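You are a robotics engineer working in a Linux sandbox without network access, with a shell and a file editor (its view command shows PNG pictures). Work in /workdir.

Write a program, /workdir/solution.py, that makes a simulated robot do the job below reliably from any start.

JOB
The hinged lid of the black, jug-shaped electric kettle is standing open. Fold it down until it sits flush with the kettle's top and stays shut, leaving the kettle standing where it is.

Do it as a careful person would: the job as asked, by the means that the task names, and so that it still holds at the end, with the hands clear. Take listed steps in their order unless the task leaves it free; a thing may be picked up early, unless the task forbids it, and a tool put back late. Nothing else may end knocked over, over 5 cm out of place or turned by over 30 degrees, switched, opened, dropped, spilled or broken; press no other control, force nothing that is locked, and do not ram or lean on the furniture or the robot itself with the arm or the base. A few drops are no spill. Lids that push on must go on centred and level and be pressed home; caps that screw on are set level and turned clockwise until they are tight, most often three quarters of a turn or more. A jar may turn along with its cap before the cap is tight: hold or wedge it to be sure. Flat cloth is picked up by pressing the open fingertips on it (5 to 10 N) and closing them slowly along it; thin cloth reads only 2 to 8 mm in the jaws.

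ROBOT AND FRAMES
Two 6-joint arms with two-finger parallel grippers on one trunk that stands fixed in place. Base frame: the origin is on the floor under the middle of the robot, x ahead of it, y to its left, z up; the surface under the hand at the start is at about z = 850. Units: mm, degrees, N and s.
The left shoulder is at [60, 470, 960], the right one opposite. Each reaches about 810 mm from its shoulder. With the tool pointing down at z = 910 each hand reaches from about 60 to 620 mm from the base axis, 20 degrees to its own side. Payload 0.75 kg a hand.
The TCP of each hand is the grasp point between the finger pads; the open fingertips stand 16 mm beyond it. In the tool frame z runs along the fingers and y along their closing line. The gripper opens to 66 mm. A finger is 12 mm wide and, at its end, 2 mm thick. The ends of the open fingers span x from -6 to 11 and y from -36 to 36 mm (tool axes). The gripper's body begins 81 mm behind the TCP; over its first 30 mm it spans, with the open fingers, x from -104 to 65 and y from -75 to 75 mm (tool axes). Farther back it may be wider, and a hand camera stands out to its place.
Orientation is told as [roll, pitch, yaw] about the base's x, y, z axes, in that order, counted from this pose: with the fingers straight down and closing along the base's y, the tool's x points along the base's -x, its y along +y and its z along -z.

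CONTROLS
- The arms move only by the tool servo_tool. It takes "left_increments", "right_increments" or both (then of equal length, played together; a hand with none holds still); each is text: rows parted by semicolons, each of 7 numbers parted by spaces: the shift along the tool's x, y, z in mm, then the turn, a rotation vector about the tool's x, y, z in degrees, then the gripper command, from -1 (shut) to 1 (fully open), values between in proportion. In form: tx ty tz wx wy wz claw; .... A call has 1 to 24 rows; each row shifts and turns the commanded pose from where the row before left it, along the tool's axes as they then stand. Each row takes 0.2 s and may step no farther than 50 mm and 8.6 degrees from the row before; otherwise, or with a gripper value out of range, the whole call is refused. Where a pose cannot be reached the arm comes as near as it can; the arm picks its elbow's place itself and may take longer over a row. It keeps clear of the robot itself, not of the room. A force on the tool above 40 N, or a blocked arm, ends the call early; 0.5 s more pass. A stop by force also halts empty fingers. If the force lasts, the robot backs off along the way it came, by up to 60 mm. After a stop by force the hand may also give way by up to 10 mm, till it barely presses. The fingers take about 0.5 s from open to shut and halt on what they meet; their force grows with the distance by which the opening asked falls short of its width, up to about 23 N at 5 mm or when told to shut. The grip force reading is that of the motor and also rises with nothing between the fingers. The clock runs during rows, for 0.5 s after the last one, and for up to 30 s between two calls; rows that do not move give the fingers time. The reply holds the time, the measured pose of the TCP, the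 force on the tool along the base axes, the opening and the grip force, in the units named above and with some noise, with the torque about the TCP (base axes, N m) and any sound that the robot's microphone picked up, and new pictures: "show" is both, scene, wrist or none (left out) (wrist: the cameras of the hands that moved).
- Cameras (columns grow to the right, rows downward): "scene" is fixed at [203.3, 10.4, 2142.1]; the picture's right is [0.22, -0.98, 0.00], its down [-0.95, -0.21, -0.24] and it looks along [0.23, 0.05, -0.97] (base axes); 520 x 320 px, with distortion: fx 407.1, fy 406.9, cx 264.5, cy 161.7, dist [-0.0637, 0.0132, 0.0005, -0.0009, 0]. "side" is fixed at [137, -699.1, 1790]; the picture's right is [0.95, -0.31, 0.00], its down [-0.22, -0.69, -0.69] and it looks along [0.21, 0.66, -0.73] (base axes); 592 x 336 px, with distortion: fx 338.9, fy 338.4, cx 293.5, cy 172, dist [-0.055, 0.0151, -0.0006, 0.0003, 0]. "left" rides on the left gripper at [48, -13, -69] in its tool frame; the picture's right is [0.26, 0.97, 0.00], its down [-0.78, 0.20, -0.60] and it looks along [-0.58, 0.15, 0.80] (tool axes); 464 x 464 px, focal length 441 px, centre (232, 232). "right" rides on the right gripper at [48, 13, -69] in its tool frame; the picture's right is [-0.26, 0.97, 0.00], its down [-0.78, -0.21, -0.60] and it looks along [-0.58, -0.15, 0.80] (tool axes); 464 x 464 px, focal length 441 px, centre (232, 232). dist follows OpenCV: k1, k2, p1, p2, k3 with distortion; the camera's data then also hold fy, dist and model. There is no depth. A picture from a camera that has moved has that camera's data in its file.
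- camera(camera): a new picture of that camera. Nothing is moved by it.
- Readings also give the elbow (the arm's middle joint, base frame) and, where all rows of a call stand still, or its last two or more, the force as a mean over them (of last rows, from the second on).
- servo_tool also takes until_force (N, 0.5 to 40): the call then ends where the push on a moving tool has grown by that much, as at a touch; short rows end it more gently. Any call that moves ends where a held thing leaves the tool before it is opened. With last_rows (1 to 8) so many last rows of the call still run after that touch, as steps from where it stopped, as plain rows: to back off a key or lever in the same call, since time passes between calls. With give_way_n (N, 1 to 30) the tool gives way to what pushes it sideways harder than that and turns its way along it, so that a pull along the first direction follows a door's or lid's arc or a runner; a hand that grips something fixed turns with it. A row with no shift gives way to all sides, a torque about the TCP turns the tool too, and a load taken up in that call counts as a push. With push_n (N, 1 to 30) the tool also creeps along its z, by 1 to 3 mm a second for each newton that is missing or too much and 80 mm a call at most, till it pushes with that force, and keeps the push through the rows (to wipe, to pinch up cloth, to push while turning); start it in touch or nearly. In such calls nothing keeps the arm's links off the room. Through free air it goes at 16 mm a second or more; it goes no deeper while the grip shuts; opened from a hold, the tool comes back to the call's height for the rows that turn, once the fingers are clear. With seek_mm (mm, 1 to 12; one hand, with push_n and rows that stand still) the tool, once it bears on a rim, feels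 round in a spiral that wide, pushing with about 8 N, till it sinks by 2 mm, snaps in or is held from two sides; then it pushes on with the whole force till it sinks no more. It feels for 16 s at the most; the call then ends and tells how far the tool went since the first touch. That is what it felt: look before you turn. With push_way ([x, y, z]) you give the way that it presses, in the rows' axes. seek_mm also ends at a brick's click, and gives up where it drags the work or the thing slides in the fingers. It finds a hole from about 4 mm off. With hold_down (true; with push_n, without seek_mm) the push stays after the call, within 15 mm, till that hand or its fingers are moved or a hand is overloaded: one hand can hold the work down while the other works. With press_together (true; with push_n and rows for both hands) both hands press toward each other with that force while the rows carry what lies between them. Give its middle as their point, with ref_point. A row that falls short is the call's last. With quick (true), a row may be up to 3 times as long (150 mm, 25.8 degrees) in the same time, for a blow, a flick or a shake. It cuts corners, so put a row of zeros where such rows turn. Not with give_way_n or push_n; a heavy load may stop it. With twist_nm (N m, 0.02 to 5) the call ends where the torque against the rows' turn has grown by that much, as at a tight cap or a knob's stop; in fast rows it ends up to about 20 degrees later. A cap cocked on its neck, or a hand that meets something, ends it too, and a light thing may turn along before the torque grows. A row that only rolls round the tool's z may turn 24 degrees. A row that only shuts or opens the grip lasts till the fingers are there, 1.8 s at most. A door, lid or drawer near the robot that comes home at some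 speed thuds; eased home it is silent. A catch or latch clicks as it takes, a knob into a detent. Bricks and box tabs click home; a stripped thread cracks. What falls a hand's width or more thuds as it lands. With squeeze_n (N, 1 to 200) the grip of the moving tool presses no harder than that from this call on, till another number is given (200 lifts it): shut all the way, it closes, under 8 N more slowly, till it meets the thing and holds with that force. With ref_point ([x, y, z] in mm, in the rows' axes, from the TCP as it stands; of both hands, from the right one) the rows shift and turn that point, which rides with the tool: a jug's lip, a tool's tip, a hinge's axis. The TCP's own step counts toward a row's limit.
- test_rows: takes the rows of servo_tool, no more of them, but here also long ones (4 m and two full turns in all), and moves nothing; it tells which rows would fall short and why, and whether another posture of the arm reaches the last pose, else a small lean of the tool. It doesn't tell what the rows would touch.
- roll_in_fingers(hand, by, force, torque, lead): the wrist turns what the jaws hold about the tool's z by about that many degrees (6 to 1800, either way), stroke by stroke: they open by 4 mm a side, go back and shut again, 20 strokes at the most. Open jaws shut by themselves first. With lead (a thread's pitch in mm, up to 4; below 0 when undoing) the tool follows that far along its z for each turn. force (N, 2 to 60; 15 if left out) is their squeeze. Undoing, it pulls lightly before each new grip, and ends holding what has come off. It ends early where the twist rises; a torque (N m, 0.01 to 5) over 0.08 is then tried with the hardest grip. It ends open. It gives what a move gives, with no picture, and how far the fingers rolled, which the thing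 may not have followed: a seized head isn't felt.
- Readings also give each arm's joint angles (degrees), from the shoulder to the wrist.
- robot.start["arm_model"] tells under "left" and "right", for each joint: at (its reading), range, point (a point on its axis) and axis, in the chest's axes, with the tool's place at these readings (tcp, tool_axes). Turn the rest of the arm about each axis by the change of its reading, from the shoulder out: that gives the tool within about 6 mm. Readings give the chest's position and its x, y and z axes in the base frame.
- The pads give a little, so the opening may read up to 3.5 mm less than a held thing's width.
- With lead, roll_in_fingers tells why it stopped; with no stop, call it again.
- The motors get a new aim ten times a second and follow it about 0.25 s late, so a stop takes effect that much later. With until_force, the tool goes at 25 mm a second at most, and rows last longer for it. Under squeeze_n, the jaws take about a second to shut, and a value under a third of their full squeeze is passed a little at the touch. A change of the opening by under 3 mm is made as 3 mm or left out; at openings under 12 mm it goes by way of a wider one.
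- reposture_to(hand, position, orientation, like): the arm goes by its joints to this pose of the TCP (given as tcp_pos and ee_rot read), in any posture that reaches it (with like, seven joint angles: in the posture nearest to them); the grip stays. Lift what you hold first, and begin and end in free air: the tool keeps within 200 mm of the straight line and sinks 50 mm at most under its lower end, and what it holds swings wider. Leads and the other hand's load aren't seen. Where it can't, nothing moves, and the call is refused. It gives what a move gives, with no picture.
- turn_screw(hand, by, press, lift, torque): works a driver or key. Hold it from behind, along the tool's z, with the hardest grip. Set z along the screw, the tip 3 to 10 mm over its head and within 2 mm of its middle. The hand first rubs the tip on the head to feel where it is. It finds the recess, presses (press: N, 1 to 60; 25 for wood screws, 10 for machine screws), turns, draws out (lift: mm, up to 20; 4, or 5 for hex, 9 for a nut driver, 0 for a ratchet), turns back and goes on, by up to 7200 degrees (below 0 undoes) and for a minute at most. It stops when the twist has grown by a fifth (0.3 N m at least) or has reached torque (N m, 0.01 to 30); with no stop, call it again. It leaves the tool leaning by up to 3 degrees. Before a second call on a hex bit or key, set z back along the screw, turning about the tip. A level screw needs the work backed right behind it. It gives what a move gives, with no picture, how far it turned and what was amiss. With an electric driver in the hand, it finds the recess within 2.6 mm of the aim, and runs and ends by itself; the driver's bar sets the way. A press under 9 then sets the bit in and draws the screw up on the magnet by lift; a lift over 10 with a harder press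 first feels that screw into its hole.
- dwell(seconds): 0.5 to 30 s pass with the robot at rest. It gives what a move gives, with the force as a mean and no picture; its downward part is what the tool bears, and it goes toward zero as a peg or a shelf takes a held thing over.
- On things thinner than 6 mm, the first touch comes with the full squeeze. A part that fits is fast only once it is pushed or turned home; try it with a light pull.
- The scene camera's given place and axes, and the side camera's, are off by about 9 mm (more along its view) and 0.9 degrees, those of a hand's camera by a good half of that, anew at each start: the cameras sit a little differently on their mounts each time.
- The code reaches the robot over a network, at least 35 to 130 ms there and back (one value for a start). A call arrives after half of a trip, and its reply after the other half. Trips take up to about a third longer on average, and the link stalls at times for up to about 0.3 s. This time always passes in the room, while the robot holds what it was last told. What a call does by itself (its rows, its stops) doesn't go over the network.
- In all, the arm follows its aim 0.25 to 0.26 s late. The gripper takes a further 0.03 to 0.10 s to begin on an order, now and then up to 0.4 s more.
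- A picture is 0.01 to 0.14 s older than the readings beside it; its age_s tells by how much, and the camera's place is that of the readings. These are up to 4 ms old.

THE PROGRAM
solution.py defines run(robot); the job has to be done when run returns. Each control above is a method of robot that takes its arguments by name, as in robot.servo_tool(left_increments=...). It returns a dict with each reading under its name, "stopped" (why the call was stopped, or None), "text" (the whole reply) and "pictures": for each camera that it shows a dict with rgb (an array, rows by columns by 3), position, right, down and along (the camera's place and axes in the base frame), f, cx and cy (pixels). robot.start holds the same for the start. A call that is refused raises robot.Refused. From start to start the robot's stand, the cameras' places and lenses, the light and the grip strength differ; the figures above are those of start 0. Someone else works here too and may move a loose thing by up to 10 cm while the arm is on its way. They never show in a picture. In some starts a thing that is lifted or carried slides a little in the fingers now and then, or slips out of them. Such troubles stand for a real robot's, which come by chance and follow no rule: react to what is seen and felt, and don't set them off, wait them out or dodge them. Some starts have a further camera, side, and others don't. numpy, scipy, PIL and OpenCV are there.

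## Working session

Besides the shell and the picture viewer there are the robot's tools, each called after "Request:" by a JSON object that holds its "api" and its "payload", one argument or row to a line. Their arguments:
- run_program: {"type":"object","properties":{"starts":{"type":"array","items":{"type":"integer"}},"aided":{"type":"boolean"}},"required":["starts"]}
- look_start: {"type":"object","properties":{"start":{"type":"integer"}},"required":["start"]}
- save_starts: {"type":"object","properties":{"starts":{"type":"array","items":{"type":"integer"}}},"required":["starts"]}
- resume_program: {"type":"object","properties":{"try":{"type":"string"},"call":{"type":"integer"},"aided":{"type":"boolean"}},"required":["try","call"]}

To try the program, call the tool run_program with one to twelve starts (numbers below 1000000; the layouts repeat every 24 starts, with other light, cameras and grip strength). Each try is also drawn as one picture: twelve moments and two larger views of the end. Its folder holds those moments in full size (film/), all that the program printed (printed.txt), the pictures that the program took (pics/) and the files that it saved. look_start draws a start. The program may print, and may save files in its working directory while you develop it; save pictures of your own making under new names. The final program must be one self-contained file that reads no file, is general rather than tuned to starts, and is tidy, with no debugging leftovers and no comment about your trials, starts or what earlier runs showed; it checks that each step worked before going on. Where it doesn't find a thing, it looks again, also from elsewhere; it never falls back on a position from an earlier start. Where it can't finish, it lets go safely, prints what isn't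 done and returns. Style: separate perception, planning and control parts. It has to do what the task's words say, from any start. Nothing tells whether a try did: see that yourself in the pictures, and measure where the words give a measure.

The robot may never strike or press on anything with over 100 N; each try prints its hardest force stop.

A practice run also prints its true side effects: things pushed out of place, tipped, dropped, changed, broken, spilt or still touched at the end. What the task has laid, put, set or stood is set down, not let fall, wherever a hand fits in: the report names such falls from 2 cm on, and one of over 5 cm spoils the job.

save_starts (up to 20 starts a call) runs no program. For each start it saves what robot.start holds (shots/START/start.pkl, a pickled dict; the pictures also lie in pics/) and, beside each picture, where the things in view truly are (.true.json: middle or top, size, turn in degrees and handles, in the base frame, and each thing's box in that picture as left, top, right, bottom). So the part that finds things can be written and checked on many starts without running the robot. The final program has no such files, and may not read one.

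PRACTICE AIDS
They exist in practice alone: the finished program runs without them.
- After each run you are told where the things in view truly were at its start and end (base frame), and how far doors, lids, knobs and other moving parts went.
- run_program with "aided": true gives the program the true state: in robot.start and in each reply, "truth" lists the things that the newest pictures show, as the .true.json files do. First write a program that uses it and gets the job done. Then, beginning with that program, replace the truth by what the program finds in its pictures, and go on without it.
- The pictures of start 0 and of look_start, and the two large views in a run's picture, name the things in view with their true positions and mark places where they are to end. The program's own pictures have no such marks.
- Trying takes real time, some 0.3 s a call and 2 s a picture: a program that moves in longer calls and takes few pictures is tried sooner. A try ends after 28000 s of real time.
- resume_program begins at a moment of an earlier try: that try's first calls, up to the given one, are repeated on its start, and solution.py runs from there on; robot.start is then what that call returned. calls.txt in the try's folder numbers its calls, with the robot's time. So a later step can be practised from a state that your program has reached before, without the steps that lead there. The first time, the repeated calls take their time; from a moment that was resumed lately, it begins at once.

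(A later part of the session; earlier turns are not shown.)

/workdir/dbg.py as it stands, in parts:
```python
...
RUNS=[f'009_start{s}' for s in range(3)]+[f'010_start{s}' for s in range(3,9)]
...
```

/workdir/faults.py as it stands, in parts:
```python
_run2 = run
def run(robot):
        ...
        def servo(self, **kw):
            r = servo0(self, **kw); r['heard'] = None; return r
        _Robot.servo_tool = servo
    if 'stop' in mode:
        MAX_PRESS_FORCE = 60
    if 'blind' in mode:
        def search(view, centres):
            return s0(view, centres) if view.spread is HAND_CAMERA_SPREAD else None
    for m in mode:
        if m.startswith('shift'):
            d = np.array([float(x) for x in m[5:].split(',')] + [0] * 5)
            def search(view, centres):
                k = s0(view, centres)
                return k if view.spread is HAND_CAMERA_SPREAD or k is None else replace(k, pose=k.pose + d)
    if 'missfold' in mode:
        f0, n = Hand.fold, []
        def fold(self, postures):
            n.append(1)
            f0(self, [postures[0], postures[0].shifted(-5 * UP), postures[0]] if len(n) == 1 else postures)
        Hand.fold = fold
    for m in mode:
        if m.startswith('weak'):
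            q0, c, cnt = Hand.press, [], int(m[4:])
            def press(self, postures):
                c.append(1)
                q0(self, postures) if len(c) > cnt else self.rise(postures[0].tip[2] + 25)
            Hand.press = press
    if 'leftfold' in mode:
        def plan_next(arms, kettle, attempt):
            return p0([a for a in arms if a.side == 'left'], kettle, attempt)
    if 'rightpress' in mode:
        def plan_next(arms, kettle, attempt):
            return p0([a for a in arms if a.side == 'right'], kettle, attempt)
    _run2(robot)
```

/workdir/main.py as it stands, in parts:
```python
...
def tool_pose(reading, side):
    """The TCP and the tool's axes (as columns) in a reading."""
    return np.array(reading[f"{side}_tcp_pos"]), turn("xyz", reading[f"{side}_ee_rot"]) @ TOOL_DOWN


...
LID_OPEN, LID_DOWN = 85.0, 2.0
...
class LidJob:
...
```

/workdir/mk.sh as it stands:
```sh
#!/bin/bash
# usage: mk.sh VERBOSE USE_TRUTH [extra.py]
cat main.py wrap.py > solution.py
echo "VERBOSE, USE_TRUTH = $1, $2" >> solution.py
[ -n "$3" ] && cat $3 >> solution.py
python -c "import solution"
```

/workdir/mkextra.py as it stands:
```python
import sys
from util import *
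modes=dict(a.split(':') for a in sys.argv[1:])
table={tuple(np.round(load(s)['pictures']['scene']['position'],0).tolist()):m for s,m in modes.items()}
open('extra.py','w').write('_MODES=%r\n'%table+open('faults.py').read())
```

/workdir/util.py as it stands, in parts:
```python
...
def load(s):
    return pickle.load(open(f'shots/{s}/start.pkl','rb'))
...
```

Request:
{"api": "run_program", "payload": {
  "starts": [0,1,2,3,4,5,10],
  "aided": true
}}

```text
start 0: the program ran to its end; ended at 85 s after 45 calls; force stops 1, the hardest at 40 N; side effects: none; picture: runs/013_start0/film.png
truly, at the start (base frame, mm): kettle lid middle [520.0, 33.0, 1092.0], turned to 84.8 degrees (shut 0.0, open 85.0); oven glove middle [411.0, 511.0, 864.0], turned -82.0 degrees; kettle cord middle [592.0, 453.0, 860.0]; kettle plug middle [540.0, 788.0, 980.0], turned 0.0 degrees; hob power key middle [612.0, -515.0, 856.0], slid to -0.0 (shut 0.0, open 2.0); hob minus key middle [612.0, -435.0, 856.0], slid to -0.0 (shut 0.0, open 2.0)
truly, at the end (base frame, mm): kettle lid middle [520.0, 58.0, 1053.0], turned to -0.0 degrees (shut 0.0, open 85.0); oven glove middle [411.0, 511.0, 864.0], turned -82.0 degrees; kettle cord middle [592.0, 453.0, 860.0]; kettle plug middle [540.0, 788.0, 980.0], turned 0.0 degrees; hob power key middle [612.0, -515.0, 856.0], slid to -0.0 (shut 0.0, open 2.0); hob minus key middle [612.0, -435.0, 856.0], slid to -0.0 (shut 0.0, open 2.0); hob plus key middle [612.0, -595.0, 856.0], slid to -0.0 (shut 0.0, open 2.0)
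truly, parts that move: kettle lid turns from 0 (shut) to 85 (open) degrees: 84.8 at the start, -0 to 84.8 on the way, -0 at the end; hob power key slides from 0 (shut) to 2 (open) mm: -0 at the start, -0 to -0 on the way, -0 at the end; hob minus key slides from 0 (shut) to 2 (open) mm: -0 at the start, -0 to -0 on the way, -0 at the end; kettle switch turns from 0 (shut) to 12 (open) degrees: 0 at the start, 0 to 0 on the way, 0 at the end; rice cooker lid catch turns from 0 (shut) to 22 (open) degrees: -0 at the start, -0 to -0 on the way, -0 at the end; left ring key slides from 0 (shut) to 2 (open) mm: -0 at the start, -0 to -0 on the way, -0 at the end; hob plus key slides from 0 (shut) to 2 (open) mm: -0 at the start, -0 to -0 on the way, -0 at the end
MODE ['deaf']
search scene ([527.8, 53.3, 845.7, 91.0, -0.0, 0.0, -0.0], 85.0, 0.88) true ([520.0, 25.0, 1059.0], 84.8)
search right ([522.3, 41.9, 854.8, 89.7, -7.3, -7.1, 0.2], 85.0, 0.94) true ([520.0, 25.0, 1059.0], 84.8)
search right ([526.6, 34.7, 856.4, 87.6, -7.8, -7.0, 0.1], 85.0, 0.89) true ([520.0, 25.0, 1059.0], 84.8)
  lid 85.0
track right ([531.4, 31.9, 856.3, 87.7, -8.5, -6.8, 0.3], 85.0, 0.94) true ([520.0, 25.0, 1059.0], 84.8)
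search right ([527.8, 34.7, 856.7, 87.1, -7.9, -6.8, 0.1], 2.0, 0.93) true ([520.0, 25.0, 1059.0], 2.7)
  lid 2.0
  seam None
search left ([520.0, 49.1, 856.6, 89.8, 4.5, -1.5, -0.3], 2.0, 0.97) true ([520.0, 25.0, 1059.0], 2.7)
search left ([522.4, 52.6, 856.8, 90.7, 4.6, -1.5, -0.1], 2.0, 0.98) true ([520.0, 25.0, 1059.0], 2.7)
  lid 2.0
  seam 1.9
track left ([524.8, 48.4, 855.4, 91.3, 4.6, -1.6, -0.2], 2.0, 1.0) true ([520.0, 25.0, 1059.0], 2.7)
  67s left rows 1 tip [ 531.   90. 1063.] F [ 14. -10.  27.] click 
  70s left rows 1 tip [ 535.   92. 1065.] F [-1.  3. -1.]  stopped in row 1 (left hand): the force on the tool passed its limit at 40 N (the readings are from after the stop); the commanded pose is now the measured one
search left ([522.9, 53.0, 856.3, 90.9, 4.8, -1.3, -0.1], 2.0, 0.96) true ([520.0, 25.0, 1059.0], -0.0)
  lid 2.0
  seam 1.09
Done: the kettle's lid is shut.
max F 37

start 1: the program ran to its end; ended at 86 s after 50 calls; force stops 0; side effects: none; picture: runs/013_start1/film.png
truly, at the start (base frame, mm): kettle lid middle [570.0, -17.0, 1092.0], turned to 84.8 degrees (shut 0.0, open 85.0); oven glove middle [461.0, 461.0, 864.0], turned -82.0 degrees; kettle plug middle [590.0, 738.0, 980.0], turned 0.0 degrees
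truly, at the end (base frame, mm): kettle lid middle [570.0, 8.0, 1053.0], turned to -0.0 degrees (shut 0.0, open 85.0); oven glove middle [461.0, 461.0, 864.0], turned -82.0 degrees; kettle plug middle [590.0, 738.0, 980.0], turned 0.0 degrees
truly, parts that move: kettle lid turns from 0 (shut) to 85 (open) degrees: 84.8 at the start, -0 to 84.8 on the way, -0 at the end; kettle switch turns from 0 (shut) to 12 (open) degrees: 0 at the start, 0 to 0 on the way, 0 at the end; rice cooker lid catch turns from 0 (shut) to 22 (open) degrees: -0 at the start, -0 to -0 on the way, -0 at the end; cook key slides from 0 (shut) to 2 (open) mm: -0 at the start, -0 to -0 on the way, -0 at the end
MODE ['stop']
search scene ([573.3, -3.4, 847.0, 89.3, 0.0, -0.0, 0.0], 85.0, 0.88) true ([570.0, -25.0, 1059.0], 84.8)
search right ([569.2, 8.6, 848.9, 90.1, 2.9, 1.9, -0.3], 85.0, 0.94) true ([570.0, -25.0, 1059.0], 84.8)
search right ([565.5, 11.3, 848.5, 90.8, 3.0, 2.2, -0.1], 85.0, 0.91) true ([570.0, -25.0, 1059.0], 84.8)
  lid 85.0
track right ([565.3, 12.4, 848.0, 91.0, 3.1, 1.8, -0.1], 85.0, 0.95) true ([570.0, -25.0, 1059.0], 84.8)
search right ([564.7, 10.7, 848.4, 90.9, 2.8, 2.3, -0.1], 2.0, 0.93) true ([570.0, -25.0, 1059.0], 2.6)
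  lid 2.0
  seam None
search left ([568.6, 0.8, 857.4, 92.3, 2.1, -0.2, -0.1], 2.0, 0.96) true ([570.0, -25.0, 1059.0], 2.6)
search left ([565.5, -1.2, 857.3, 92.0, 2.4, -0.2, -0.1], 2.0, 0.95) true ([570.0, -25.0, 1059.0], 2.6)
  lid 2.0
  seam 1.67
track left ([567.2, -4.1, 856.6, 92.5, 1.7, -0.2, -0.1], 2.0, 1.0) true ([570.0, -25.0, 1059.0], 2.6)
  63s left rows 1 tip [ 567.   36. 1062.] F [11. -9. 17.] click 
search left ([565.6, -1.0, 856.8, 92.0, 2.4, -0.0, -0.0], 2.0, 0.96) true ([570.0, -25.0, 1059.0], -0.0)
  lid 2.0
  seam 0.94
Done: the kettle's lid is shut.
max F 39

start 2: the program ran to its end; ended at 73 s after 43 calls; force stops 0; side effects: none; picture: runs/013_start2/film.png
truly, at the start (base frame, mm): kettle lid middle [520.0, -17.0, 1092.0], turned to 84.8 degrees (shut 0.0, open 85.0); oven glove middle [411.0, 461.0, 864.0], turned -82.0 degrees; kettle plug middle [540.0, 738.0, 980.0], turned 0.0 degrees; kettle cord middle [592.0, 403.0, 860.0]; hob minus key middle [612.0, -485.0, 856.0], slid to -0.0 (shut 0.0, open 2.0); hob power key middle [612.0, -565.0, 856.0], slid to -0.0 (shut 0.0, open 2.0)
truly, at the end (base frame, mm): kettle lid middle [520.0, 8.0, 1053.0], turned to -0.0 degrees (shut 0.0, open 85.0); oven glove middle [411.0, 461.0, 864.0], turned -82.0 degrees; kettle plug middle [540.0, 738.0, 980.0], turned 0.0 degrees; kettle cord middle [592.0, 403.0, 860.0]; hob minus key middle [612.0, -485.0, 856.0], slid to -0.0 (shut 0.0, open 2.0); hob power key middle [612.0, -565.0, 856.0], slid to -0.0 (shut 0.0, open 2.0); left ring key middle [612.0, -360.0, 856.0], slid to -0.0 (shut 0.0, open 2.0)
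truly, parts that move: kettle lid turns from 0 (shut) to 85 (open) degrees: 84.8 at the start, -0 to 84.8 on the way, -0 at the end; hob minus key slides from 0 (shut) to 2 (open) mm: -0 at the start, -0 to -0 on the way, -0 at the end; hob power key slides from 0 (shut) to 2 (open) mm: -0 at the start, -0 to -0 on the way, -0 at the end; kettle switch turns from 0 (shut) to 12 (open) degrees: 0 at the start, 0 to 0 on the way, 0 at the end; rice cooker lid catch turns from 0 (shut) to 22 (open) degrees: -0 at the start, -0 to -0 on the way, -0 at the end; left ring key slides from 0 (shut) to 2 (open) mm: -0 at the start, -0 to -0 on the way, -0 at the end
MODE ['blind']
search right None true ([520.0, -25.0, 1059.0], 84.8)
search right ([519.0, 3.9, 846.0, 91.3, -0.6, -1.2, 0.6], 85.0, 0.96) true ([520.0, -25.0, 1059.0], 84.8)
search right ([524.5, -3.6, 846.8, 89.4, -0.8, -1.1, 0.0], 85.0, 0.87) true ([520.0, -25.0, 1059.0], 84.8)
  lid 85.0
track right ([523.7, -3.8, 846.6, 89.7, -1.0, -0.9, -0.0], 85.0, 0.97) true ([520.0, -25.0, 1059.0], 84.8)
search right ([524.0, -4.4, 846.8, 89.7, -0.9, -1.0, 0.3], 2.0, 0.91) true ([520.0, -25.0, 1059.0], 2.7)
  lid 2.0
  seam None
search left ([528.8, 0.0, 839.2, 89.8, -4.0, 1.5, 0.3], 2.0, 0.95) true ([520.0, -25.0, 1059.0], 2.7)
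search left ([529.2, 0.5, 838.6, 89.5, -3.8, 1.4, 0.1], 2.0, 1.0) true ([520.0, -25.0, 1059.0], 2.7)
  lid 2.0
  seam 1.68
track left ([526.5, 1.8, 838.4, 88.8, -4.4, 0.8, 0.2], 2.0, 0.95) true ([520.0, -25.0, 1059.0], 2.7)
  58s left rows 1 tip [ 531.   45. 1052.] F [10. -8. 19.] click 
search left ([528.7, 0.5, 838.4, 89.3, -3.7, 1.3, 0.1], 2.0, 0.98) true ([520.0, -25.0, 1059.0], -0.0)
  lid 2.0
  seam 0.89
Done: the kettle's lid is shut.
max F 30

start 3: the program ran to its end; ended at 77 s after 40 calls; force stops 0; side effects: none; picture: runs/013_start3/film.png
truly, at the start (base frame, mm): kettle lid middle [520.0, 33.0, 1092.0], turned to 84.8 degrees (shut 0.0, open 85.0); oven glove middle [411.0, 511.0, 864.0], turned -82.0 degrees; kettle cord middle [592.0, 453.0, 860.0]; kettle plug middle [540.0, 788.0, 980.0], turned 0.0 degrees; hob minus key middle [612.0, -435.0, 856.0], slid to -0.0 (shut 0.0, open 2.0); hob power key middle [612.0, -515.0, 856.0], slid to -0.0 (shut 0.0, open 2.0)
truly, at the end (base frame, mm): kettle lid middle [520.0, 58.0, 1053.0], turned to -0.0 degrees (shut 0.0, open 85.0); oven glove middle [411.0, 511.0, 864.0], turned -82.0 degrees; kettle cord middle [592.0, 453.0, 860.0]; kettle plug middle [540.0, 788.0, 980.0], turned 0.0 degrees; hob minus key middle [612.0, -435.0, 856.0], slid to -0.0 (shut 0.0, open 2.0); hob power key middle [612.0, -515.0, 856.0], slid to -0.0 (shut 0.0, open 2.0)
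truly, parts that move: kettle lid turns from 0 (shut) to 85 (open) degrees: 84.8 at the start, -0 to 84.8 on the way, -0 at the end; hob minus key slides from 0 (shut) to 2 (open) mm: -0 at the start, -0 to -0 on the way, -0 at the end; hob power key slides from 0 (shut) to 2 (open) mm: -0 at the start, -0 to -0 on the way, -0 at the end; kettle switch turns from 0 (shut) to 12 (open) degrees: 0 at the start, 0 to 0 on the way, 0 at the end; rice cooker lid catch turns from 0 (shut) to 22 (open) degrees: -0 at the start, -0 to -0 on the way, -0 at the end; left ring key slides from 0 (shut) to 2 (open) mm: -0 at the start, -0 to -0 on the way, -0 at the end
MODE ['shift-70,-70']
search scene ([526.0, 59.7, 841.1, 89.3, -0.0, -0.0, -0.0], 85.0, 0.93) true ([520.0, 25.0, 1059.0], 84.8)
search right ([525.6, 50.9, 852.1, 89.7, -1.3, -3.4, 0.7], 85.0, 0.91) true ([520.0, 25.0, 1059.0], 84.8)
search right ([523.9, 51.6, 852.4, 89.1, -1.2, -3.1, 0.1], 85.0, 0.9) true ([520.0, 25.0, 1059.0], 84.8)
  lid 85.0
track right ([523.8, 53.2, 851.8, 89.5, -1.1, -3.3, 0.0], 85.0, 0.97) true ([520.0, 25.0, 1059.0], 84.8)
search right ([523.7, 51.0, 852.4, 89.0, -1.2, -3.0, 0.1], 2.0, 0.94) true ([520.0, 25.0, 1059.0], 2.7)
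  lid 2.0
  seam None
search left ([518.7, 40.1, 848.5, 88.7, -1.4, 2.5, 0.2], 2.0, 0.97) true ([520.0, 25.0, 1059.0], 2.7)
search left ([519.8, 42.2, 848.5, 88.4, -1.1, 2.4, -0.1], 2.0, 0.98) true ([520.0, 25.0, 1059.0], 2.7)
  lid 2.0
  seam 1.68
track left ([518.4, 43.2, 846.1, 87.7, -1.6, 2.4, -0.1], 2.0, 0.98) true ([520.0, 25.0, 1059.0], 2.7)
  63s left rows 1 tip [ 523.   83. 1061.] F [ 3. -3. 25.] click 
search left ([520.3, 42.9, 848.3, 88.5, -0.9, 2.3, 0.1], 2.0, 0.97) true ([520.0, 25.0, 1059.0], -0.0)
  lid 2.0
  seam 0.83
Done: the kettle's lid is shut.
max F 28

start 4: the program ran to its end; ended at 98 s after 50 calls; force stops 0; side effects: none; picture: runs/013_start4/film.png
truly, at the start (base frame, mm): kettle lid middle [570.0, -17.0, 1092.0], turned to 84.8 degrees (shut 0.0, open 85.0); oven glove middle [461.0, 461.0, 864.0], turned -82.0 degrees; kettle plug middle [590.0, 738.0, 980.0], turned 0.0 degrees
truly, at the end (base frame, mm): kettle lid middle [570.0, 8.0, 1053.0], turned to -0.0 degrees (shut 0.0, open 85.0); oven glove middle [461.0, 461.0, 864.0], turned -82.0 degrees; kettle plug middle [590.0, 738.0, 980.0], turned 0.0 degrees
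truly, parts that move: kettle lid turns from 0 (shut) to 85 (open) degrees: 84.8 at the start, -0 to 84.8 on the way, -0 at the end; kettle switch turns from 0 (shut) to 12 (open) degrees: 0 at the start, 0 to 0 on the way, 0 at the end; rice cooker lid catch turns from 0 (shut) to 22 (open) degrees: -0 at the start, -0 to -0 on the way, -0 at the end
MODE ['shift0,100']
search scene ([579.5, -4.9, 853.9, 89.4, 0.0, -0.0, -0.0], 85.0, 0.92) true ([570.0, -25.0, 1059.0], 84.8)
search left ([569.5, -10.5, 857.6, 89.9, -1.3, 0.2, 0.4], 85.0, 0.94) true ([570.0, -25.0, 1059.0], 84.8)
search left ([567.8, -3.5, 854.2, 89.0, 0.3, 0.6, -0.0], 85.0, 0.9) true ([570.0, -25.0, 1059.0], 84.8)
  lid 85.0
search right ([560.5, 6.2, 857.0, 90.6, 4.9, 5.5, -0.6], 85.0, 0.95) true ([570.0, -25.0, 1059.0], 84.8)
search right ([557.5, 9.0, 857.3, 91.6, 4.9, 5.7, -0.1], 85.0, 0.89) true ([570.0, -25.0, 1059.0], 84.8)
  lid 85.0
track right ([556.5, 8.6, 856.2, 91.7, 5.3, 5.4, -0.0], 85.0, 0.95) true ([570.0, -25.0, 1059.0], 84.8)
search right ([557.1, 8.5, 857.1, 91.7, 4.6, 5.9, -0.1], 2.0, 0.98) true ([570.0, -25.0, 1059.0], 2.7)
  lid 2.0
  seam None
search left ([565.9, -7.7, 856.3, 89.5, -0.8, 0.7, 0.2], 2.0, 0.95) true ([570.0, -25.0, 1059.0], 2.7)
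search left ([567.1, -5.2, 855.4, 89.2, -0.4, 0.6, -0.0], 2.0, 0.97) true ([570.0, -25.0, 1059.0], 2.7)
  lid 2.0
  seam 1.46
track left ([569.2, -5.3, 855.1, 89.4, -0.7, -0.2, -0.1], 2.0, 0.98) true ([570.0, -25.0, 1059.0], 2.7)
  84s left rows 1 tip [ 573.   37. 1058.] F [10. -9. 21.] click 
search left ([567.5, -5.0, 855.7, 89.3, -0.4, 0.5, 0.1], 2.0, 0.96) true ([570.0, -25.0, 1059.0], -0.0)
  lid 2.0
  seam 0.74
Done: the kettle's lid is shut.
max F 31

start 5: the program ran to its end; ended at 102 s after 58 calls; force stops 0; side effects: none; picture: runs/013_start5/film.png
truly, at the start (base frame, mm): kettle lid middle [520.0, -17.0, 1092.0], turned to 84.8 degrees (shut 0.0, open 85.0); oven glove middle [411.0, 461.0, 864.0], turned -82.0 degrees; kettle plug middle [540.0, 738.0, 980.0], turned 0.0 degrees; kettle cord middle [592.0, 403.0, 860.0]; hob minus key middle [612.0, -485.0, 856.0], slid to -0.0 (shut 0.0, open 2.0); hob power key middle [612.0, -565.0, 856.0], slid to -0.0 (shut 0.0, open 2.0); left ring key middle [612.0, -360.0, 856.0], slid to -0.0 (shut 0.0, open 2.0)
truly, at the end (base frame, mm): kettle lid middle [520.0, 8.0, 1053.0], turned to -0.0 degrees (shut 0.0, open 85.0); oven glove middle [411.0, 461.0, 864.0], turned -82.0 degrees; kettle plug middle [540.0, 738.0, 980.0], turned 0.0 degrees; kettle cord middle [592.0, 403.0, 860.0]; hob minus key middle [612.0, -485.0, 856.0], slid to -0.0 (shut 0.0, open 2.0); hob power key middle [612.0, -565.0, 856.0], slid to -0.0 (shut 0.0, open 2.0); left ring key middle [612.0, -360.0, 856.0], slid to -0.0 (shut 0.0, open 2.0)
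truly, parts that move: kettle lid turns from 0 (shut) to 85 (open) degrees: 84.8 at the start, -0 to 84.8 on the way, -0 at the end; hob minus key slides from 0 (shut) to 2 (open) mm: -0 at the start, -0 to -0 on the way, -0 at the end; hob power key slides from 0 (shut) to 2 (open) mm: -0 at the start, -0 to -0 on the way, -0 at the end; left ring key slides from 0 (shut) to 2 (open) mm: -0 at the start, -0 to -0 on the way, -0 at the end; kettle switch turns from 0 (shut) to 12 (open) degrees: 0 at the start, 0 to 0 on the way, 0 at the end; rice cooker lid catch turns from 0 (shut) to 22 (open) degrees: -0 at the start, -0 to -0 on the way, -0 at the end; cook key slides from 0 (shut) to 2 (open) mm: -0 at the start, -0 to -0 on the way, -0 at the end
MODE ['missfold', 'weak1']
search scene ([522.3, 2.1, 840.5, 88.9, -0.0, -0.0, 0.0], 85.0, 0.86) true ([520.0, -25.0, 1059.0], 84.8)
search right ([525.7, -0.7, 842.6, 89.9, -0.6, -3.4, 0.9], 85.0, 0.91) true ([520.0, -25.0, 1059.0], 84.8)
search right ([525.8, -2.2, 842.4, 89.0, -0.7, -3.2, 0.1], 85.0, 0.89) true ([520.0, -25.0, 1059.0], 84.8)
  lid 85.0
track right ([525.7, -2.1, 842.2, 88.9, -0.9, -3.0, 0.1], 85.0, 0.92) true ([520.0, -25.0, 1059.0], 84.8)
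search right ([525.3, -2.6, 842.4, 88.8, -0.6, -3.1, 0.1], 85.0, 0.86) true ([520.0, -25.0, 1059.0], 84.8)
  lid 85.0
track right ([525.4, -2.2, 842.6, 88.7, -0.8, -2.9, 0.1], 85.0, 0.93) true ([520.0, -25.0, 1059.0], 84.8)
search right ([525.5, -2.3, 842.3, 89.3, -0.7, -3.2, 0.4], 2.0, 0.93) true ([520.0, -25.0, 1059.0], 2.7)
  lid 2.0
  seam None
search left ([513.2, -11.0, 846.6, 89.5, -3.5, 3.6, 0.6], 2.0, 0.99) true ([520.0, -25.0, 1059.0], 2.7)
search left ([509.5, -11.9, 846.4, 88.3, -3.3, 3.8, 0.2], 2.0, 0.99) true ([520.0, -25.0, 1059.0], 2.7)
  lid 2.0
  seam 1.59
track left ([511.3, -10.0, 846.4, 87.9, -3.9, 3.3, 0.2], 2.0, 0.99) true ([520.0, -25.0, 1059.0], 2.7)
search left ([508.9, -12.2, 846.3, 88.0, -3.2, 3.8, 0.1], 2.0, 0.98) true ([520.0, -25.0, 1059.0], 2.7)
  lid 2.0
  seam 1.56
track left ([511.0, -9.7, 846.7, 87.8, -3.6, 3.2, 0.1], 2.0, 0.98) true ([520.0, -25.0, 1059.0], 2.7)
  86s left rows 1 tip [ 520.   25. 1058.] F [11. -8. 29.] click 
search left ([508.6, -12.1, 846.0, 88.0, -3.2, 3.9, 0.2], 2.0, 0.98) true ([520.0, -25.0, 1059.0], -0.0)
  lid 2.0
  seam 0.76
Done: the kettle's lid is shut.
max F 33

start 10: the program ran to its end; ended at 90 s after 50 calls; force stops 0; side effects: none; picture: runs/013_start10/film.png
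truly, at the start (base frame, mm): kettle lid middle [570.0, -17.0, 1092.0], turned to 84.8 degrees (shut 0.0, open 85.0); oven glove middle [461.0, 461.0, 864.0], turned -82.0 degrees; kettle plug middle [590.0, 738.0, 980.0], turned 0.0 degrees
truly, at the end (base frame, mm): kettle lid middle [570.0, 8.0, 1053.0], turned to -0.0 degrees (shut 0.0, open 85.0); oven glove middle [461.0, 461.0, 864.0], turned -82.0 degrees; kettle plug middle [590.0, 738.0, 980.0], turned 0.0 degrees
truly, parts that move: kettle lid turns from 0 (shut) to 85 (open) degrees: 84.8 at the start, -0 to 84.8 on the way, -0 at the end; kettle switch turns from 0 (shut) to 12 (open) degrees: 0 at the start, 0 to 0 on the way, 0 at the end; cook key slides from 0 (shut) to 2 (open) mm: -0 at the start, -0 to -0 on the way, -0 at the end; rice cooker lid catch turns from 0 (shut) to 22 (open) degrees: -0 at the start, -0 to -0 on the way, -0 at the end
MODE ['weak2']
search scene ([566.6, -3.2, 843.9, 90.2, -0.0, -0.0, 0.0], 85.0, 0.97) true ([570.0, -25.0, 1059.0], 84.8)
search right ([570.0, -2.7, 853.9, 87.9, 3.1, 0.3, -0.1], 85.0, 0.94) true ([570.0, -25.0, 1059.0], 84.8)
search right ([562.6, 2.4, 854.4, 88.8, 3.2, 0.7, -0.1], 85.0, 0.92) true ([570.0, -25.0, 1059.0], 84.8)
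  lid 85.0
track right ([559.1, 7.5, 852.8, 89.4, 3.3, 0.3, -0.2], 85.0, 0.96) true ([570.0, -25.0, 1059.0], 84.8)
search right ([561.8, 1.6, 854.9, 88.9, 3.1, 0.8, -0.1], 2.0, 0.95) true ([570.0, -25.0, 1059.0], 2.7)
  lid 2.0
  seam None
search left ([570.0, -5.8, 849.7, 89.6, -4.4, 3.1, 0.4], 2.0, 0.92) true ([570.0, -25.0, 1059.0], 2.7)
search left ([569.6, -5.9, 848.7, 88.6, -4.0, 2.9, -0.1], 2.0, 0.96) true ([570.0, -25.0, 1059.0], 2.7)
  lid 2.0
  seam 1.35
track left ([568.9, -5.8, 849.2, 88.2, -4.8, 2.5, -0.0], 2.0, 0.93) true ([570.0, -25.0, 1059.0], 2.7)
search left ([569.5, -6.0, 849.1, 88.6, -4.0, 2.8, 0.2], 2.0, 0.95) true ([570.0, -25.0, 1059.0], 2.7)
  lid 2.0
  seam 1.42
track left ([569.4, -5.9, 849.1, 88.4, -4.6, 2.1, 0.1], 2.0, 1.0) true ([570.0, -25.0, 1059.0], 2.7)
search left ([569.4, -5.9, 848.9, 88.6, -4.0, 2.8, 0.2], 2.0, 0.95) true ([570.0, -25.0, 1059.0], 2.7)
  lid 2.0
  seam 1.39
track left ([568.6, -5.7, 849.2, 88.2, -4.7, 2.6, 0.2], 2.0, 0.96) true ([570.0, -25.0, 1059.0], 2.7)
  75s left rows 1 tip [ 571.   41. 1055.] F [ 4. -7. 15.] click 
search left ([569.9, -5.9, 848.8, 88.6, -4.0, 2.8, 0.1], 2.0, 0.97) true ([570.0, -25.0, 1059.0], -0.0)
  lid 2.0
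  seam 0.67
Done: the kettle's lid is shut.
max F 31
```

```bash
cd /workdir && cat > t11.py <<'E'
from dbg import *
import glob,sys
runs=sys.argv[1:] or (RUNS+[f'011_start{s}' for s in (9,10,11)]+[f'012_start{s}' for s in range(12,24)])
for r in runs:
    L=pickle.load(open(f'runs/{r}/log.pkl','rb'))
    i=[k for k,x in enumerate(L) if 'click' in str(x.get('heard'))]
    if not i: print(r,'no click'); continue
    i=i[0]; j=i
    while 'left_increments' in L[j-1]['kw'] and L[j-1]['kw']['left_increments'].count(';')==0: j-=1
    F=np.array([x['left_wrist_force'] for x in L[j-1:i+1]])
    T=np.array([(lambda p:p[0]+p[1]@M.FINGERTIP)(M.tool_pose(x,'left')) for x in L[j-1:i+1]])
    print(r[4:],'n',i-j+1,'Fz',F[:,2].round().astype(int).tolist(),'lat',np.hypot(F[-2:,0],F[-2:,1]).round(),'|F|',np.linalg.norm(F,axis=1).max().round(),'slide',(T[-1]-T[1]).round())
E
python t11.py
```

```text
start0 n 5 Fz [16, 18, 20, 22, 25, 26] lat [9. 7.] |F| 27.0 slide [ 0.  0. -2.]
start1 n 4 Fz [8, 11, 14, 16, 18] lat [15. 18.] |F| 26.0 slide [ 1. -1. -3.]
start2 n 6 Fz [7, 10, 13, 15, 17, 19, 20] lat [11. 12.] |F| 23.0 slide [ 4.  1. -3.]
start3 n 4 Fz [14, 15, 17, 19, 20] lat [7. 7.] |F| 21.0 slide [ 0. -0. -2.]
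start4 n 5 Fz [7, 9, 11, 14, 17, 18] lat [14. 13.] |F| 22.0 slide [ 2.  0. -2.]
start5 n 6 Fz [6, 12, 15, 17, 18, 20, 21] lat [13. 12.] |F| 25.0 slide [ 2.  1. -3.]
start6 n 3 Fz [13, 13, 16, 18] lat [10. 10.] |F| 21.0 slide [ 0. -0. -2.]
start7 n 5 Fz [5, 8, 10, 12, 14, 15] lat [14. 10.] |F| 20.0 slide [ 3.  1. -3.]
start8 n 2 Fz [10, 14, 15] lat [13. 14.] |F| 21.0 slide [ 1. -0. -2.]
start9 n 4 Fz [7, 7, 12, 16, 18] lat [15. 15.] |F| 23.0 slide [ 3. -1. -6.]
start10 n 6 Fz [6, 7, 10, 12, 16, 17, 16] lat [16. 12.] |F| 24.0 slide [ 2. -2. -3.]
start11 n 3 Fz [8, 10, 16, 17] lat [17. 17.] |F| 24.0 slide [ 3. -0. -2.]
start12 n 1 Fz [14, 16] lat [25. 25.] |F| 29.0 slide [0. 0. 0.]
start13 n 9 Fz [8, 10, 13, 16, 16, 18, 21, 23, 25, 26] lat [12. 13.] |F| 29.0 slide [ 3.  1. -3.]
start14 n 4 Fz [9, 13, 15, 17, 20] lat [14. 13.] |F| 24.0 slide [ 2.  0. -3.]
start15 n 6 Fz [7, 8, 11, 13, 14, 18, 18] lat [12.  8.] |F| 22.0 slide [ 3. -1. -3.]
start16 n 5 Fz [14, 16, 18, 19, 22, 23] lat [15. 15.] |F| 28.0 slide [ 3.  1. -2.]
start17 n 5 Fz [7, 12, 14, 17, 18, 20] lat [16. 14.] |F| 24.0 slide [ 0.  0. -3.]
start18 n 3 Fz [6, 7, 12, 12] lat [16. 14.] |F| 20.0 slide [ 3. -1. -4.]
start19 n 6 Fz [7, 6, 10, 14, 17, 19, 18] lat [14.  9.] |F| 24.0 slide [ 2. -2. -4.]
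start20 n 4 Fz [7, 12, 15, 18, 19] lat [16. 15.] |F| 24.0 slide [ 1. -1. -3.]
start21 n 6 Fz [8, 12, 16, 18, 18, 22, 23] lat [14. 14.] |F| 27.0 slide [ 2.  1. -2.]
start22 n 6 Fz [13, 16, 18, 20, 22, 24, 25] lat [16. 14.] |F| 29.0 slide [ 2.  1. -2.]
start23 n 3 Fz [13, 15, 18, 17] lat [19. 15.] |F| 26.0 slide [-0.  1. -2.]
```

```bash
cd /workdir && python - <<'E'
s=open('faults.py').read()
s=s.replace("    _run2(robot)\n","""    for m in mode:
        if m.startswith('stale'):
            dd = np.array([float(x) for x in m[5:].split(',')] + [0] * 5)
            i0, done = LidJob.inspect, set()
            def inspect(self, hand, kettle):
                r = i0(self, hand, kettle)
                if r and (hand.side, r[0].lid) in (('right', LID_OPEN), ('left', LID_DOWN)) and r[0].lid not in done:
                    done.add(r[0].lid); print('  made stale')
                    return replace(r[0], pose=r[0].pose + dd), r[1]
                return r
            LidJob.inspect = inspect
    _run2(robot)
""")
open('faults.py','w').write(s)
E
python mkextra.py 0:leftfold 2:stale30,-40 5:stale-20,20 8:stale0,-15 && ./mk.sh 0 0 extra.py
```

```text
(no output)
```

Request:
{"api": "run_program", "payload": {
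  "starts": [0,2,5,8],
  "aided": true
}}

```text
start 0: the program ran to its end; ended at 63 s after 33 calls; force stops 0; side effects: none; picture: runs/014_start0/film.png
truly, at the start (base frame, mm): kettle lid middle [520.0, 33.0, 1092.0], turned to 84.8 degrees (shut 0.0, open 85.0); oven glove middle [411.0, 511.0, 864.0], turned -82.0 degrees; kettle cord middle [592.0, 453.0, 860.0]; kettle plug middle [540.0, 788.0, 980.0], turned 0.0 degrees; hob power key middle [612.0, -515.0, 856.0], slid to -0.0 (shut 0.0, open 2.0); hob minus key middle [612.0, -435.0, 856.0], slid to -0.0 (shut 0.0, open 2.0)
truly, at the end (base frame, mm): kettle lid middle [520.0, 58.0, 1053.0], turned to -0.0 degrees (shut 0.0, open 85.0); oven glove middle [411.0, 511.0, 864.0], turned -82.0 degrees; kettle cord middle [592.0, 453.0, 860.0]; kettle plug middle [540.0, 788.0, 980.0], turned 0.0 degrees; hob power key middle [612.0, -515.0, 856.0], slid to -0.0 (shut 0.0, open 2.0); hob minus key middle [612.0, -435.0, 856.0], slid to -0.0 (shut 0.0, open 2.0)
truly, parts that move: kettle lid turns from 0 (shut) to 85 (open) degrees: 84.8 at the start, -0 to 85 on the way, -0 at the end; hob power key slides from 0 (shut) to 2 (open) mm: -0 at the start, -0 to -0 on the way, -0 at the end; hob minus key slides from 0 (shut) to 2 (open) mm: -0 at the start, -0 to -0 on the way, -0 at the end; kettle switch turns from 0 (shut) to 12 (open) degrees: 0 at the start, 0 to 0 on the way, 0 at the end; rice cooker lid catch turns from 0 (shut) to 22 (open) degrees: -0 at the start, -0 to -0 on the way, -0 at the end
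MODE ['leftfold']
search scene ([527.8, 53.3, 845.7, 91.0, -0.0, 0.0, -0.0], 85.0, 0.88) true ([520.0, 25.0, 1059.0], 84.8)
search left ([520.8, 47.5, 857.3, 90.1, 4.2, -1.5, -0.2], 85.0, 0.95) true ([520.0, 25.0, 1059.0], 84.8)
search left ([524.3, 54.6, 854.5, 90.4, 5.4, -1.7, -0.3], 85.0, 0.94) true ([520.0, 25.0, 1059.0], 84.8)
  lid 85.0
track left ([523.2, 54.3, 857.8, 90.3, 5.5, -1.6, -0.3], 85.0, 0.86) true ([520.0, 25.0, 1059.0], 84.8)
search left ([523.5, 53.2, 856.0, 90.9, 4.8, -1.3, -0.1], 2.0, 0.96) true ([520.0, 25.0, 1059.0], 2.7)
  lid 2.0
  seam 1.89
track left ([523.9, 49.9, 854.0, 91.1, 5.5, -0.9, -0.1], 2.0, 1.0) true ([520.0, 25.0, 1059.0], 2.7)
  48s left rows 1 tip [ 529.   91. 1063.] F [12. -8. 25.] click 
search left ([523.5, 53.1, 856.3, 91.2, 4.7, -1.3, 0.1], 2.0, 0.95) true ([520.0, 25.0, 1059.0], -0.0)
  lid 2.0
  seam 1.18
Done: the kettle's lid is shut.
max F 29

start 2: the program ran to its end; ended at 93 s after 54 calls; force stops 0; side effects: none; picture: runs/014_start2/film.png
truly, at the start (base frame, mm): kettle lid middle [520.0, -17.0, 1092.0], turned to 84.8 degrees (shut 0.0, open 85.0); oven glove middle [411.0, 461.0, 864.0], turned -82.0 degrees; kettle plug middle [540.0, 738.0, 980.0], turned 0.0 degrees; kettle cord middle [592.0, 403.0, 860.0]; hob minus key middle [612.0, -485.0, 856.0], slid to -0.0 (shut 0.0, open 2.0); hob power key middle [612.0, -565.0, 856.0], slid to -0.0 (shut 0.0, open 2.0)
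truly, at the end (base frame, mm): kettle lid middle [520.0, 8.0, 1053.0], turned to -0.0 degrees (shut 0.0, open 85.0); oven glove middle [411.0, 461.0, 864.0], turned -82.0 degrees; kettle plug middle [540.0, 738.0, 980.0], turned 0.0 degrees; kettle cord middle [592.0, 403.0, 860.0]; hob minus key middle [612.0, -485.0, 856.0], slid to -0.0 (shut 0.0, open 2.0); hob power key middle [612.0, -565.0, 856.0], slid to -0.0 (shut 0.0, open 2.0); left ring key middle [612.0, -360.0, 856.0], slid to -0.0 (shut 0.0, open 2.0)
truly, parts that move: kettle lid turns from 0 (shut) to 85 (open) degrees: 84.8 at the start, -0 to 84.8 on the way, -0 at the end; hob minus key slides from 0 (shut) to 2 (open) mm: -0 at the start, -0 to -0 on the way, -0 at the end; hob power key slides from 0 (shut) to 2 (open) mm: -0 at the start, -0 to -0 on the way, -0 at the end; kettle switch turns from 0 (shut) to 12 (open) degrees: 0 at the start, 0 to 0 on the way, 0 at the end; rice cooker lid catch turns from 0 (shut) to 22 (open) degrees: -0 at the start, -0 to -0 on the way, -0 at the end; left ring key slides from 0 (shut) to 2 (open) mm: -0 at the start, -0 to -0 on the way, -0 at the end
MODE ['stale30,-40']
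search scene ([517.5, 9.6, 834.1, 90.3, 0.0, -0.0, -0.0], 85.0, 0.92) true ([520.0, -25.0, 1059.0], 84.8)
search right ([521.3, 1.2, 846.2, 90.5, -0.7, -1.2, 0.0], 85.0, 0.95) true ([520.0, -25.0, 1059.0], 84.8)
search right ([524.8, -4.0, 846.5, 89.5, -0.8, -1.1, 0.1], 85.0, 0.88) true ([520.0, -25.0, 1059.0], 84.8)
  lid 85.0
  made stale
track right None true ([520.0, -25.0, 1059.0], 84.8)
search right ([525.0, -4.4, 846.9, 89.5, -1.1, -1.2, 0.0], 85.0, 0.95) true ([520.0, -25.0, 1059.0], 84.8)
search right ([524.0, -4.1, 846.6, 89.5, -0.9, -1.0, 0.1], 85.0, 0.88) true ([520.0, -25.0, 1059.0], 84.8)
  lid 85.0
track right ([523.4, -3.7, 846.7, 89.7, -0.9, -0.9, 0.0], 85.0, 0.94) true ([520.0, -25.0, 1059.0], 84.8)
search right ([524.3, -4.7, 846.8, 89.5, -1.0, -1.1, 0.0], 2.0, 0.92) true ([520.0, -25.0, 1059.0], 2.7)
  lid 2.0
  seam None
search left ([529.4, -0.9, 839.6, 89.7, -3.9, 1.6, 0.2], 2.0, 0.95) true ([520.0, -25.0, 1059.0], 2.7)
search left ([528.9, -0.0, 838.6, 89.4, -3.8, 1.4, 0.1], 2.0, 0.97) true ([520.0, -25.0, 1059.0], 2.7)
  lid 2.0
  made stale
  seam 0.15
track left None true ([520.0, -25.0, 1059.0], 2.7)
search left ([530.5, 0.2, 838.7, 89.3, -3.9, 0.9, -0.1], 2.0, 0.92) true ([520.0, -25.0, 1059.0], 2.7)
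search left ([528.8, 0.6, 838.1, 89.3, -3.8, 1.3, 0.1], 2.0, 0.98) true ([520.0, -25.0, 1059.0], 2.7)
  lid 2.0
  seam 1.77
track left ([526.4, 1.5, 838.8, 88.8, -4.6, 0.8, 0.2], 2.0, 0.94) true ([520.0, -25.0, 1059.0], 2.7)
  78s left rows 1 tip [ 532.   42. 1052.] F [ 8. -6. 19.] click 
search left ([529.1, 0.5, 838.5, 89.3, -3.7, 1.2, 0.1], 2.0, 0.97) true ([520.0, -25.0, 1059.0], -0.0)
  lid 2.0
  seam 0.83
Done: the kettle's lid is shut.
max F 31

start 5: the program ran to its end; ended at 98 s after 56 calls; force stops 0; side effects: none; picture: runs/014_start5/film.png
truly, at the start (base frame, mm): kettle lid middle [520.0, -17.0, 1092.0], turned to 84.8 degrees (shut 0.0, open 85.0); oven glove middle [411.0, 461.0, 864.0], turned -82.0 degrees; kettle plug middle [540.0, 738.0, 980.0], turned 0.0 degrees; kettle cord middle [592.0, 403.0, 860.0]; hob minus key middle [612.0, -485.0, 856.0], slid to -0.0 (shut 0.0, open 2.0); hob power key middle [612.0, -565.0, 856.0], slid to -0.0 (shut 0.0, open 2.0); left ring key middle [612.0, -360.0, 856.0], slid to -0.0 (shut 0.0, open 2.0)
truly, at the end (base frame, mm): kettle lid middle [520.0, 8.0, 1053.0], turned to -0.0 degrees (shut 0.0, open 85.0); oven glove middle [411.0, 461.0, 864.0], turned -82.0 degrees; kettle plug middle [540.0, 738.0, 980.0], turned 0.0 degrees; kettle cord middle [592.0, 403.0, 860.0]; hob minus key middle [612.0, -485.0, 856.0], slid to -0.0 (shut 0.0, open 2.0); hob power key middle [612.0, -565.0, 856.0], slid to -0.0 (shut 0.0, open 2.0); left ring key middle [612.0, -360.0, 856.0], slid to -0.0 (shut 0.0, open 2.0)
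truly, parts that move: kettle lid turns from 0 (shut) to 85 (open) degrees: 84.8 at the start, -0 to 84.8 on the way, -0 at the end; hob minus key slides from 0 (shut) to 2 (open) mm: -0 at the start, -0 to -0 on the way, -0 at the end; hob power key slides from 0 (shut) to 2 (open) mm: -0 at the start, -0 to -0 on the way, -0 at the end; left ring key slides from 0 (shut) to 2 (open) mm: -0 at the start, -0 to -0 on the way, -0 at the end; kettle switch turns from 0 (shut) to 12 (open) degrees: 0 at the start, 0 to 0 on the way, 0 at the end; rice cooker lid catch turns from 0 (shut) to 22 (open) degrees: -0 at the start, -0 to -0 on the way, -0 at the end; cook key slides from 0 (shut) to 2 (open) mm: -0 at the start, -0 to -0 on the way, -0 at the end
MODE ['stale-20,20']
search scene ([522.3, 2.1, 840.5, 88.9, -0.0, -0.0, 0.0], 85.0, 0.86) true ([520.0, -25.0, 1059.0], 84.8)
search right ([526.4, -1.3, 842.5, 89.6, -0.6, -3.4, 0.6], 85.0, 0.93) true ([520.0, -25.0, 1059.0], 84.8)
search right ([525.5, -1.8, 842.4, 89.4, -0.7, -3.2, 0.5], 85.0, 0.88) true ([520.0, -25.0, 1059.0], 84.8)
  lid 85.0
  made stale
track right None true ([520.0, -25.0, 1059.0], 84.8)
search right ([525.1, -2.5, 842.4, 88.8, -0.4, -3.2, 0.1], 85.0, 0.97) true ([520.0, -25.0, 1059.0], 84.8)
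search right ([525.6, -2.9, 842.5, 88.8, -0.7, -3.1, 0.1], 85.0, 0.87) true ([520.0, -25.0, 1059.0], 84.8)
  lid 85.0
track right ([525.9, -2.0, 842.4, 88.9, -0.9, -3.0, 0.1], 85.0, 0.94) true ([520.0, -25.0, 1059.0], 84.8)
search right ([526.3, -3.3, 842.4, 88.2, -0.7, -3.2, -0.5], 2.0, 0.92) true ([520.0, -25.0, 1059.0], 2.7)
  lid 2.0
  seam None
search left ([512.5, -11.6, 846.5, 89.2, -3.5, 3.6, 0.3], 2.0, 0.98) true ([520.0, -25.0, 1059.0], 2.7)
search left ([508.8, -12.0, 845.9, 88.0, -3.2, 3.9, -0.1], 2.0, 0.99) true ([520.0, -25.0, 1059.0], 2.7)
  lid 2.0
  made stale
  seam 0.06
track left None true ([520.0, -25.0, 1059.0], 2.7)
search left ([508.4, -14.0, 847.2, 87.7, -3.6, 3.8, -0.1], 2.0, 0.89) true ([520.0, -25.0, 1059.0], 2.7)
search left ([508.8, -12.4, 846.0, 87.7, -3.2, 3.9, -0.2], 2.0, 0.98) true ([520.0, -25.0, 1059.0], 2.7)
  lid 2.0
  seam 1.61
track left ([510.7, -10.1, 846.0, 87.4, -4.0, 3.6, -0.3], 2.0, 0.96) true ([520.0, -25.0, 1059.0], 2.7)
  83s left rows 1 tip [ 518.   32. 1057.] F [10. -8. 25.] click 
search left ([508.8, -12.0, 846.2, 88.0, -3.2, 3.9, 0.2], 2.0, 0.97) true ([520.0, -25.0, 1059.0], -0.0)
  lid 2.0
  seam 0.75
Done: the kettle's lid is shut.
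max F 28

start 8: the program ran to its end; ended at 147 s after 103 calls; force stops 2, the hardest at 40 N; side effects: none; picture: runs/014_start8/film.png
truly, at the start (base frame, mm): kettle lid middle [520.0, -17.0, 1092.0], turned to 84.8 degrees (shut 0.0, open 85.0); oven glove middle [411.0, 461.0, 864.0], turned -82.0 degrees; kettle plug middle [540.0, 738.0, 980.0], turned 0.0 degrees; kettle cord middle [592.0, 403.0, 860.0]; hob minus key middle [612.0, -485.0, 856.0], slid to -0.0 (shut 0.0, open 2.0); hob power key middle [612.0, -565.0, 856.0], slid to -0.0 (shut 0.0, open 2.0); left ring key middle [612.0, -360.0, 856.0], slid to -0.0 (shut 0.0, open 2.0)
truly, at the end (base frame, mm): kettle lid middle [521.0, 8.0, 1053.0], turned to -0.0 degrees (shut 0.0, open 85.0); oven glove middle [411.0, 461.0, 864.0], turned -82.0 degrees; kettle plug middle [540.0, 738.0, 980.0], turned 0.0 degrees; kettle cord middle [592.0, 403.0, 860.0]; hob minus key middle [612.0, -485.0, 856.0], slid to -0.0 (shut 0.0, open 2.0); hob power key middle [612.0, -565.0, 856.0], slid to -0.0 (shut 0.0, open 2.0); left ring key middle [612.0, -360.0, 856.0], slid to -0.0 (shut 0.0, open 2.0)
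truly, parts that move: kettle lid turns from 0 (shut) to 85 (open) degrees: 84.8 at the start, -0 to 84.8 on the way, -0 at the end; hob minus key slides from 0 (shut) to 2 (open) mm: -0 at the start, -0 to -0 on the way, -0 at the end; hob power key slides from 0 (shut) to 2 (open) mm: -0 at the start, -0 to -0 on the way, -0 at the end; left ring key slides from 0 (shut) to 2 (open) mm: -0 at the start, -0 to -0 on the way, -0 at the end; kettle switch turns from 0 (shut) to 12 (open) degrees: 0 at the start, 0 to 0 on the way, 0 at the end; rice cooker lid catch turns from 0 (shut) to 22 (open) degrees: -0 at the start, -0 to -0 on the way, -0 at the end; cook key slides from 0 (shut) to 2 (open) mm: -0 at the start, -0 to -0 on the way, -0 at the end
MODE ['stale0,-15']
search scene ([514.1, -3.6, 845.5, 90.2, -0.0, -0.0, -0.0], 2.0, 0.93) true ([520.0, -25.0, 1059.0], 84.8)
search right ([526.8, -5.4, 843.8, 87.7, -5.7, -6.7, 0.3], 85.0, 0.94) true ([520.0, -25.0, 1059.0], 84.8)
search right ([526.2, -7.7, 844.5, 86.7, -5.9, -6.3, 0.1], 85.0, 0.89) true ([520.0, -25.0, 1059.0], 84.8)
  lid 85.0
  made stale
track right ([528.1, -7.3, 842.0, 86.4, -6.9, -5.7, 0.2], 85.0, 0.87) true ([520.0, -25.0, 1059.0], 84.8)
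search right ([527.7, -8.4, 845.0, 86.3, -6.0, -6.2, 0.1], 2.0, 0.93) true ([520.0, -25.0, 1059.0], 2.6)
  lid 2.0
  seam None
search left ([513.8, -1.6, 857.5, 90.1, -1.0, 3.3, 0.2], 2.0, 0.99) true ([520.0, -25.0, 1059.0], 2.6)
search left ([512.7, -1.9, 856.7, 89.8, -0.9, 3.3, 0.1], 2.0, 0.97) true ([520.0, -25.0, 1059.0], 2.6)
  lid 2.0
  made stale
  seam 0.56
track left ([513.8, -2.7, 856.2, 89.2, -0.6, 3.5, 0.1], 2.0, 0.99) true ([520.0, -25.0, 1059.0], 2.6)
  62s left rows 1 tip [ 517.   41. 1063.] F [ 11. -11.  17.] click 
search left ([512.7, -2.1, 856.8, 89.8, -0.8, 3.3, 0.2], 2.0, 0.97) true ([520.0, -25.0, 1059.0], -0.0)
  lid 2.0
  seam 1.17
track left ([514.3, -3.2, 857.3, 89.5, -1.1, 3.1, 0.2], 2.0, 0.93) true ([520.0, -25.0, 1059.0], -0.0)
search left ([512.7, -2.3, 856.8, 89.6, -0.9, 3.2, 0.1], 2.0, 0.99) true ([520.0, -25.0, 1059.0], -0.0)
  lid 2.0
  seam 1.04
track left ([514.3, -3.4, 857.9, 89.2, -1.2, 2.8, 0.1], 2.0, 0.97) true ([520.0, -25.0, 1059.0], -0.0)
  109s left rows 1 tip [ 520.   44. 1065.] F [-0.  1.  1.]  stopped in row 1 (left hand): the force on the tool passed its limit at 40 N (the readings are from after the stop); the commanded pose is now the measured one
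search left ([513.1, -2.5, 856.6, 89.4, -0.9, 3.3, 0.1], 2.0, 0.98) true ([520.0, -26.0, 1059.0], -0.0)
  lid 2.0
  seam 1.03
track left ([514.9, -4.0, 857.9, 89.2, -1.5, 2.9, 0.0], 2.0, 0.92) true ([520.0, -26.0, 1059.0], -0.0)
  133s left rows 1 tip [ 525.   37. 1065.] F [-2.  2. -0.]  stopped in row 1 (left hand): the force on the tool passed its limit at 40 N (the readings are from after the stop); the commanded pose is now the measured one
search left ([513.0, -2.3, 857.0, 89.5, -0.9, 3.3, 0.1], 2.0, 0.98) true ([520.0, -26.0, 1059.0], -0.0)
  lid 2.0
  seam 1.05
Not done: the kettle's lid isn't shut for sure: it is folded down, but its catch wasn't seen to take.
max F 39
```

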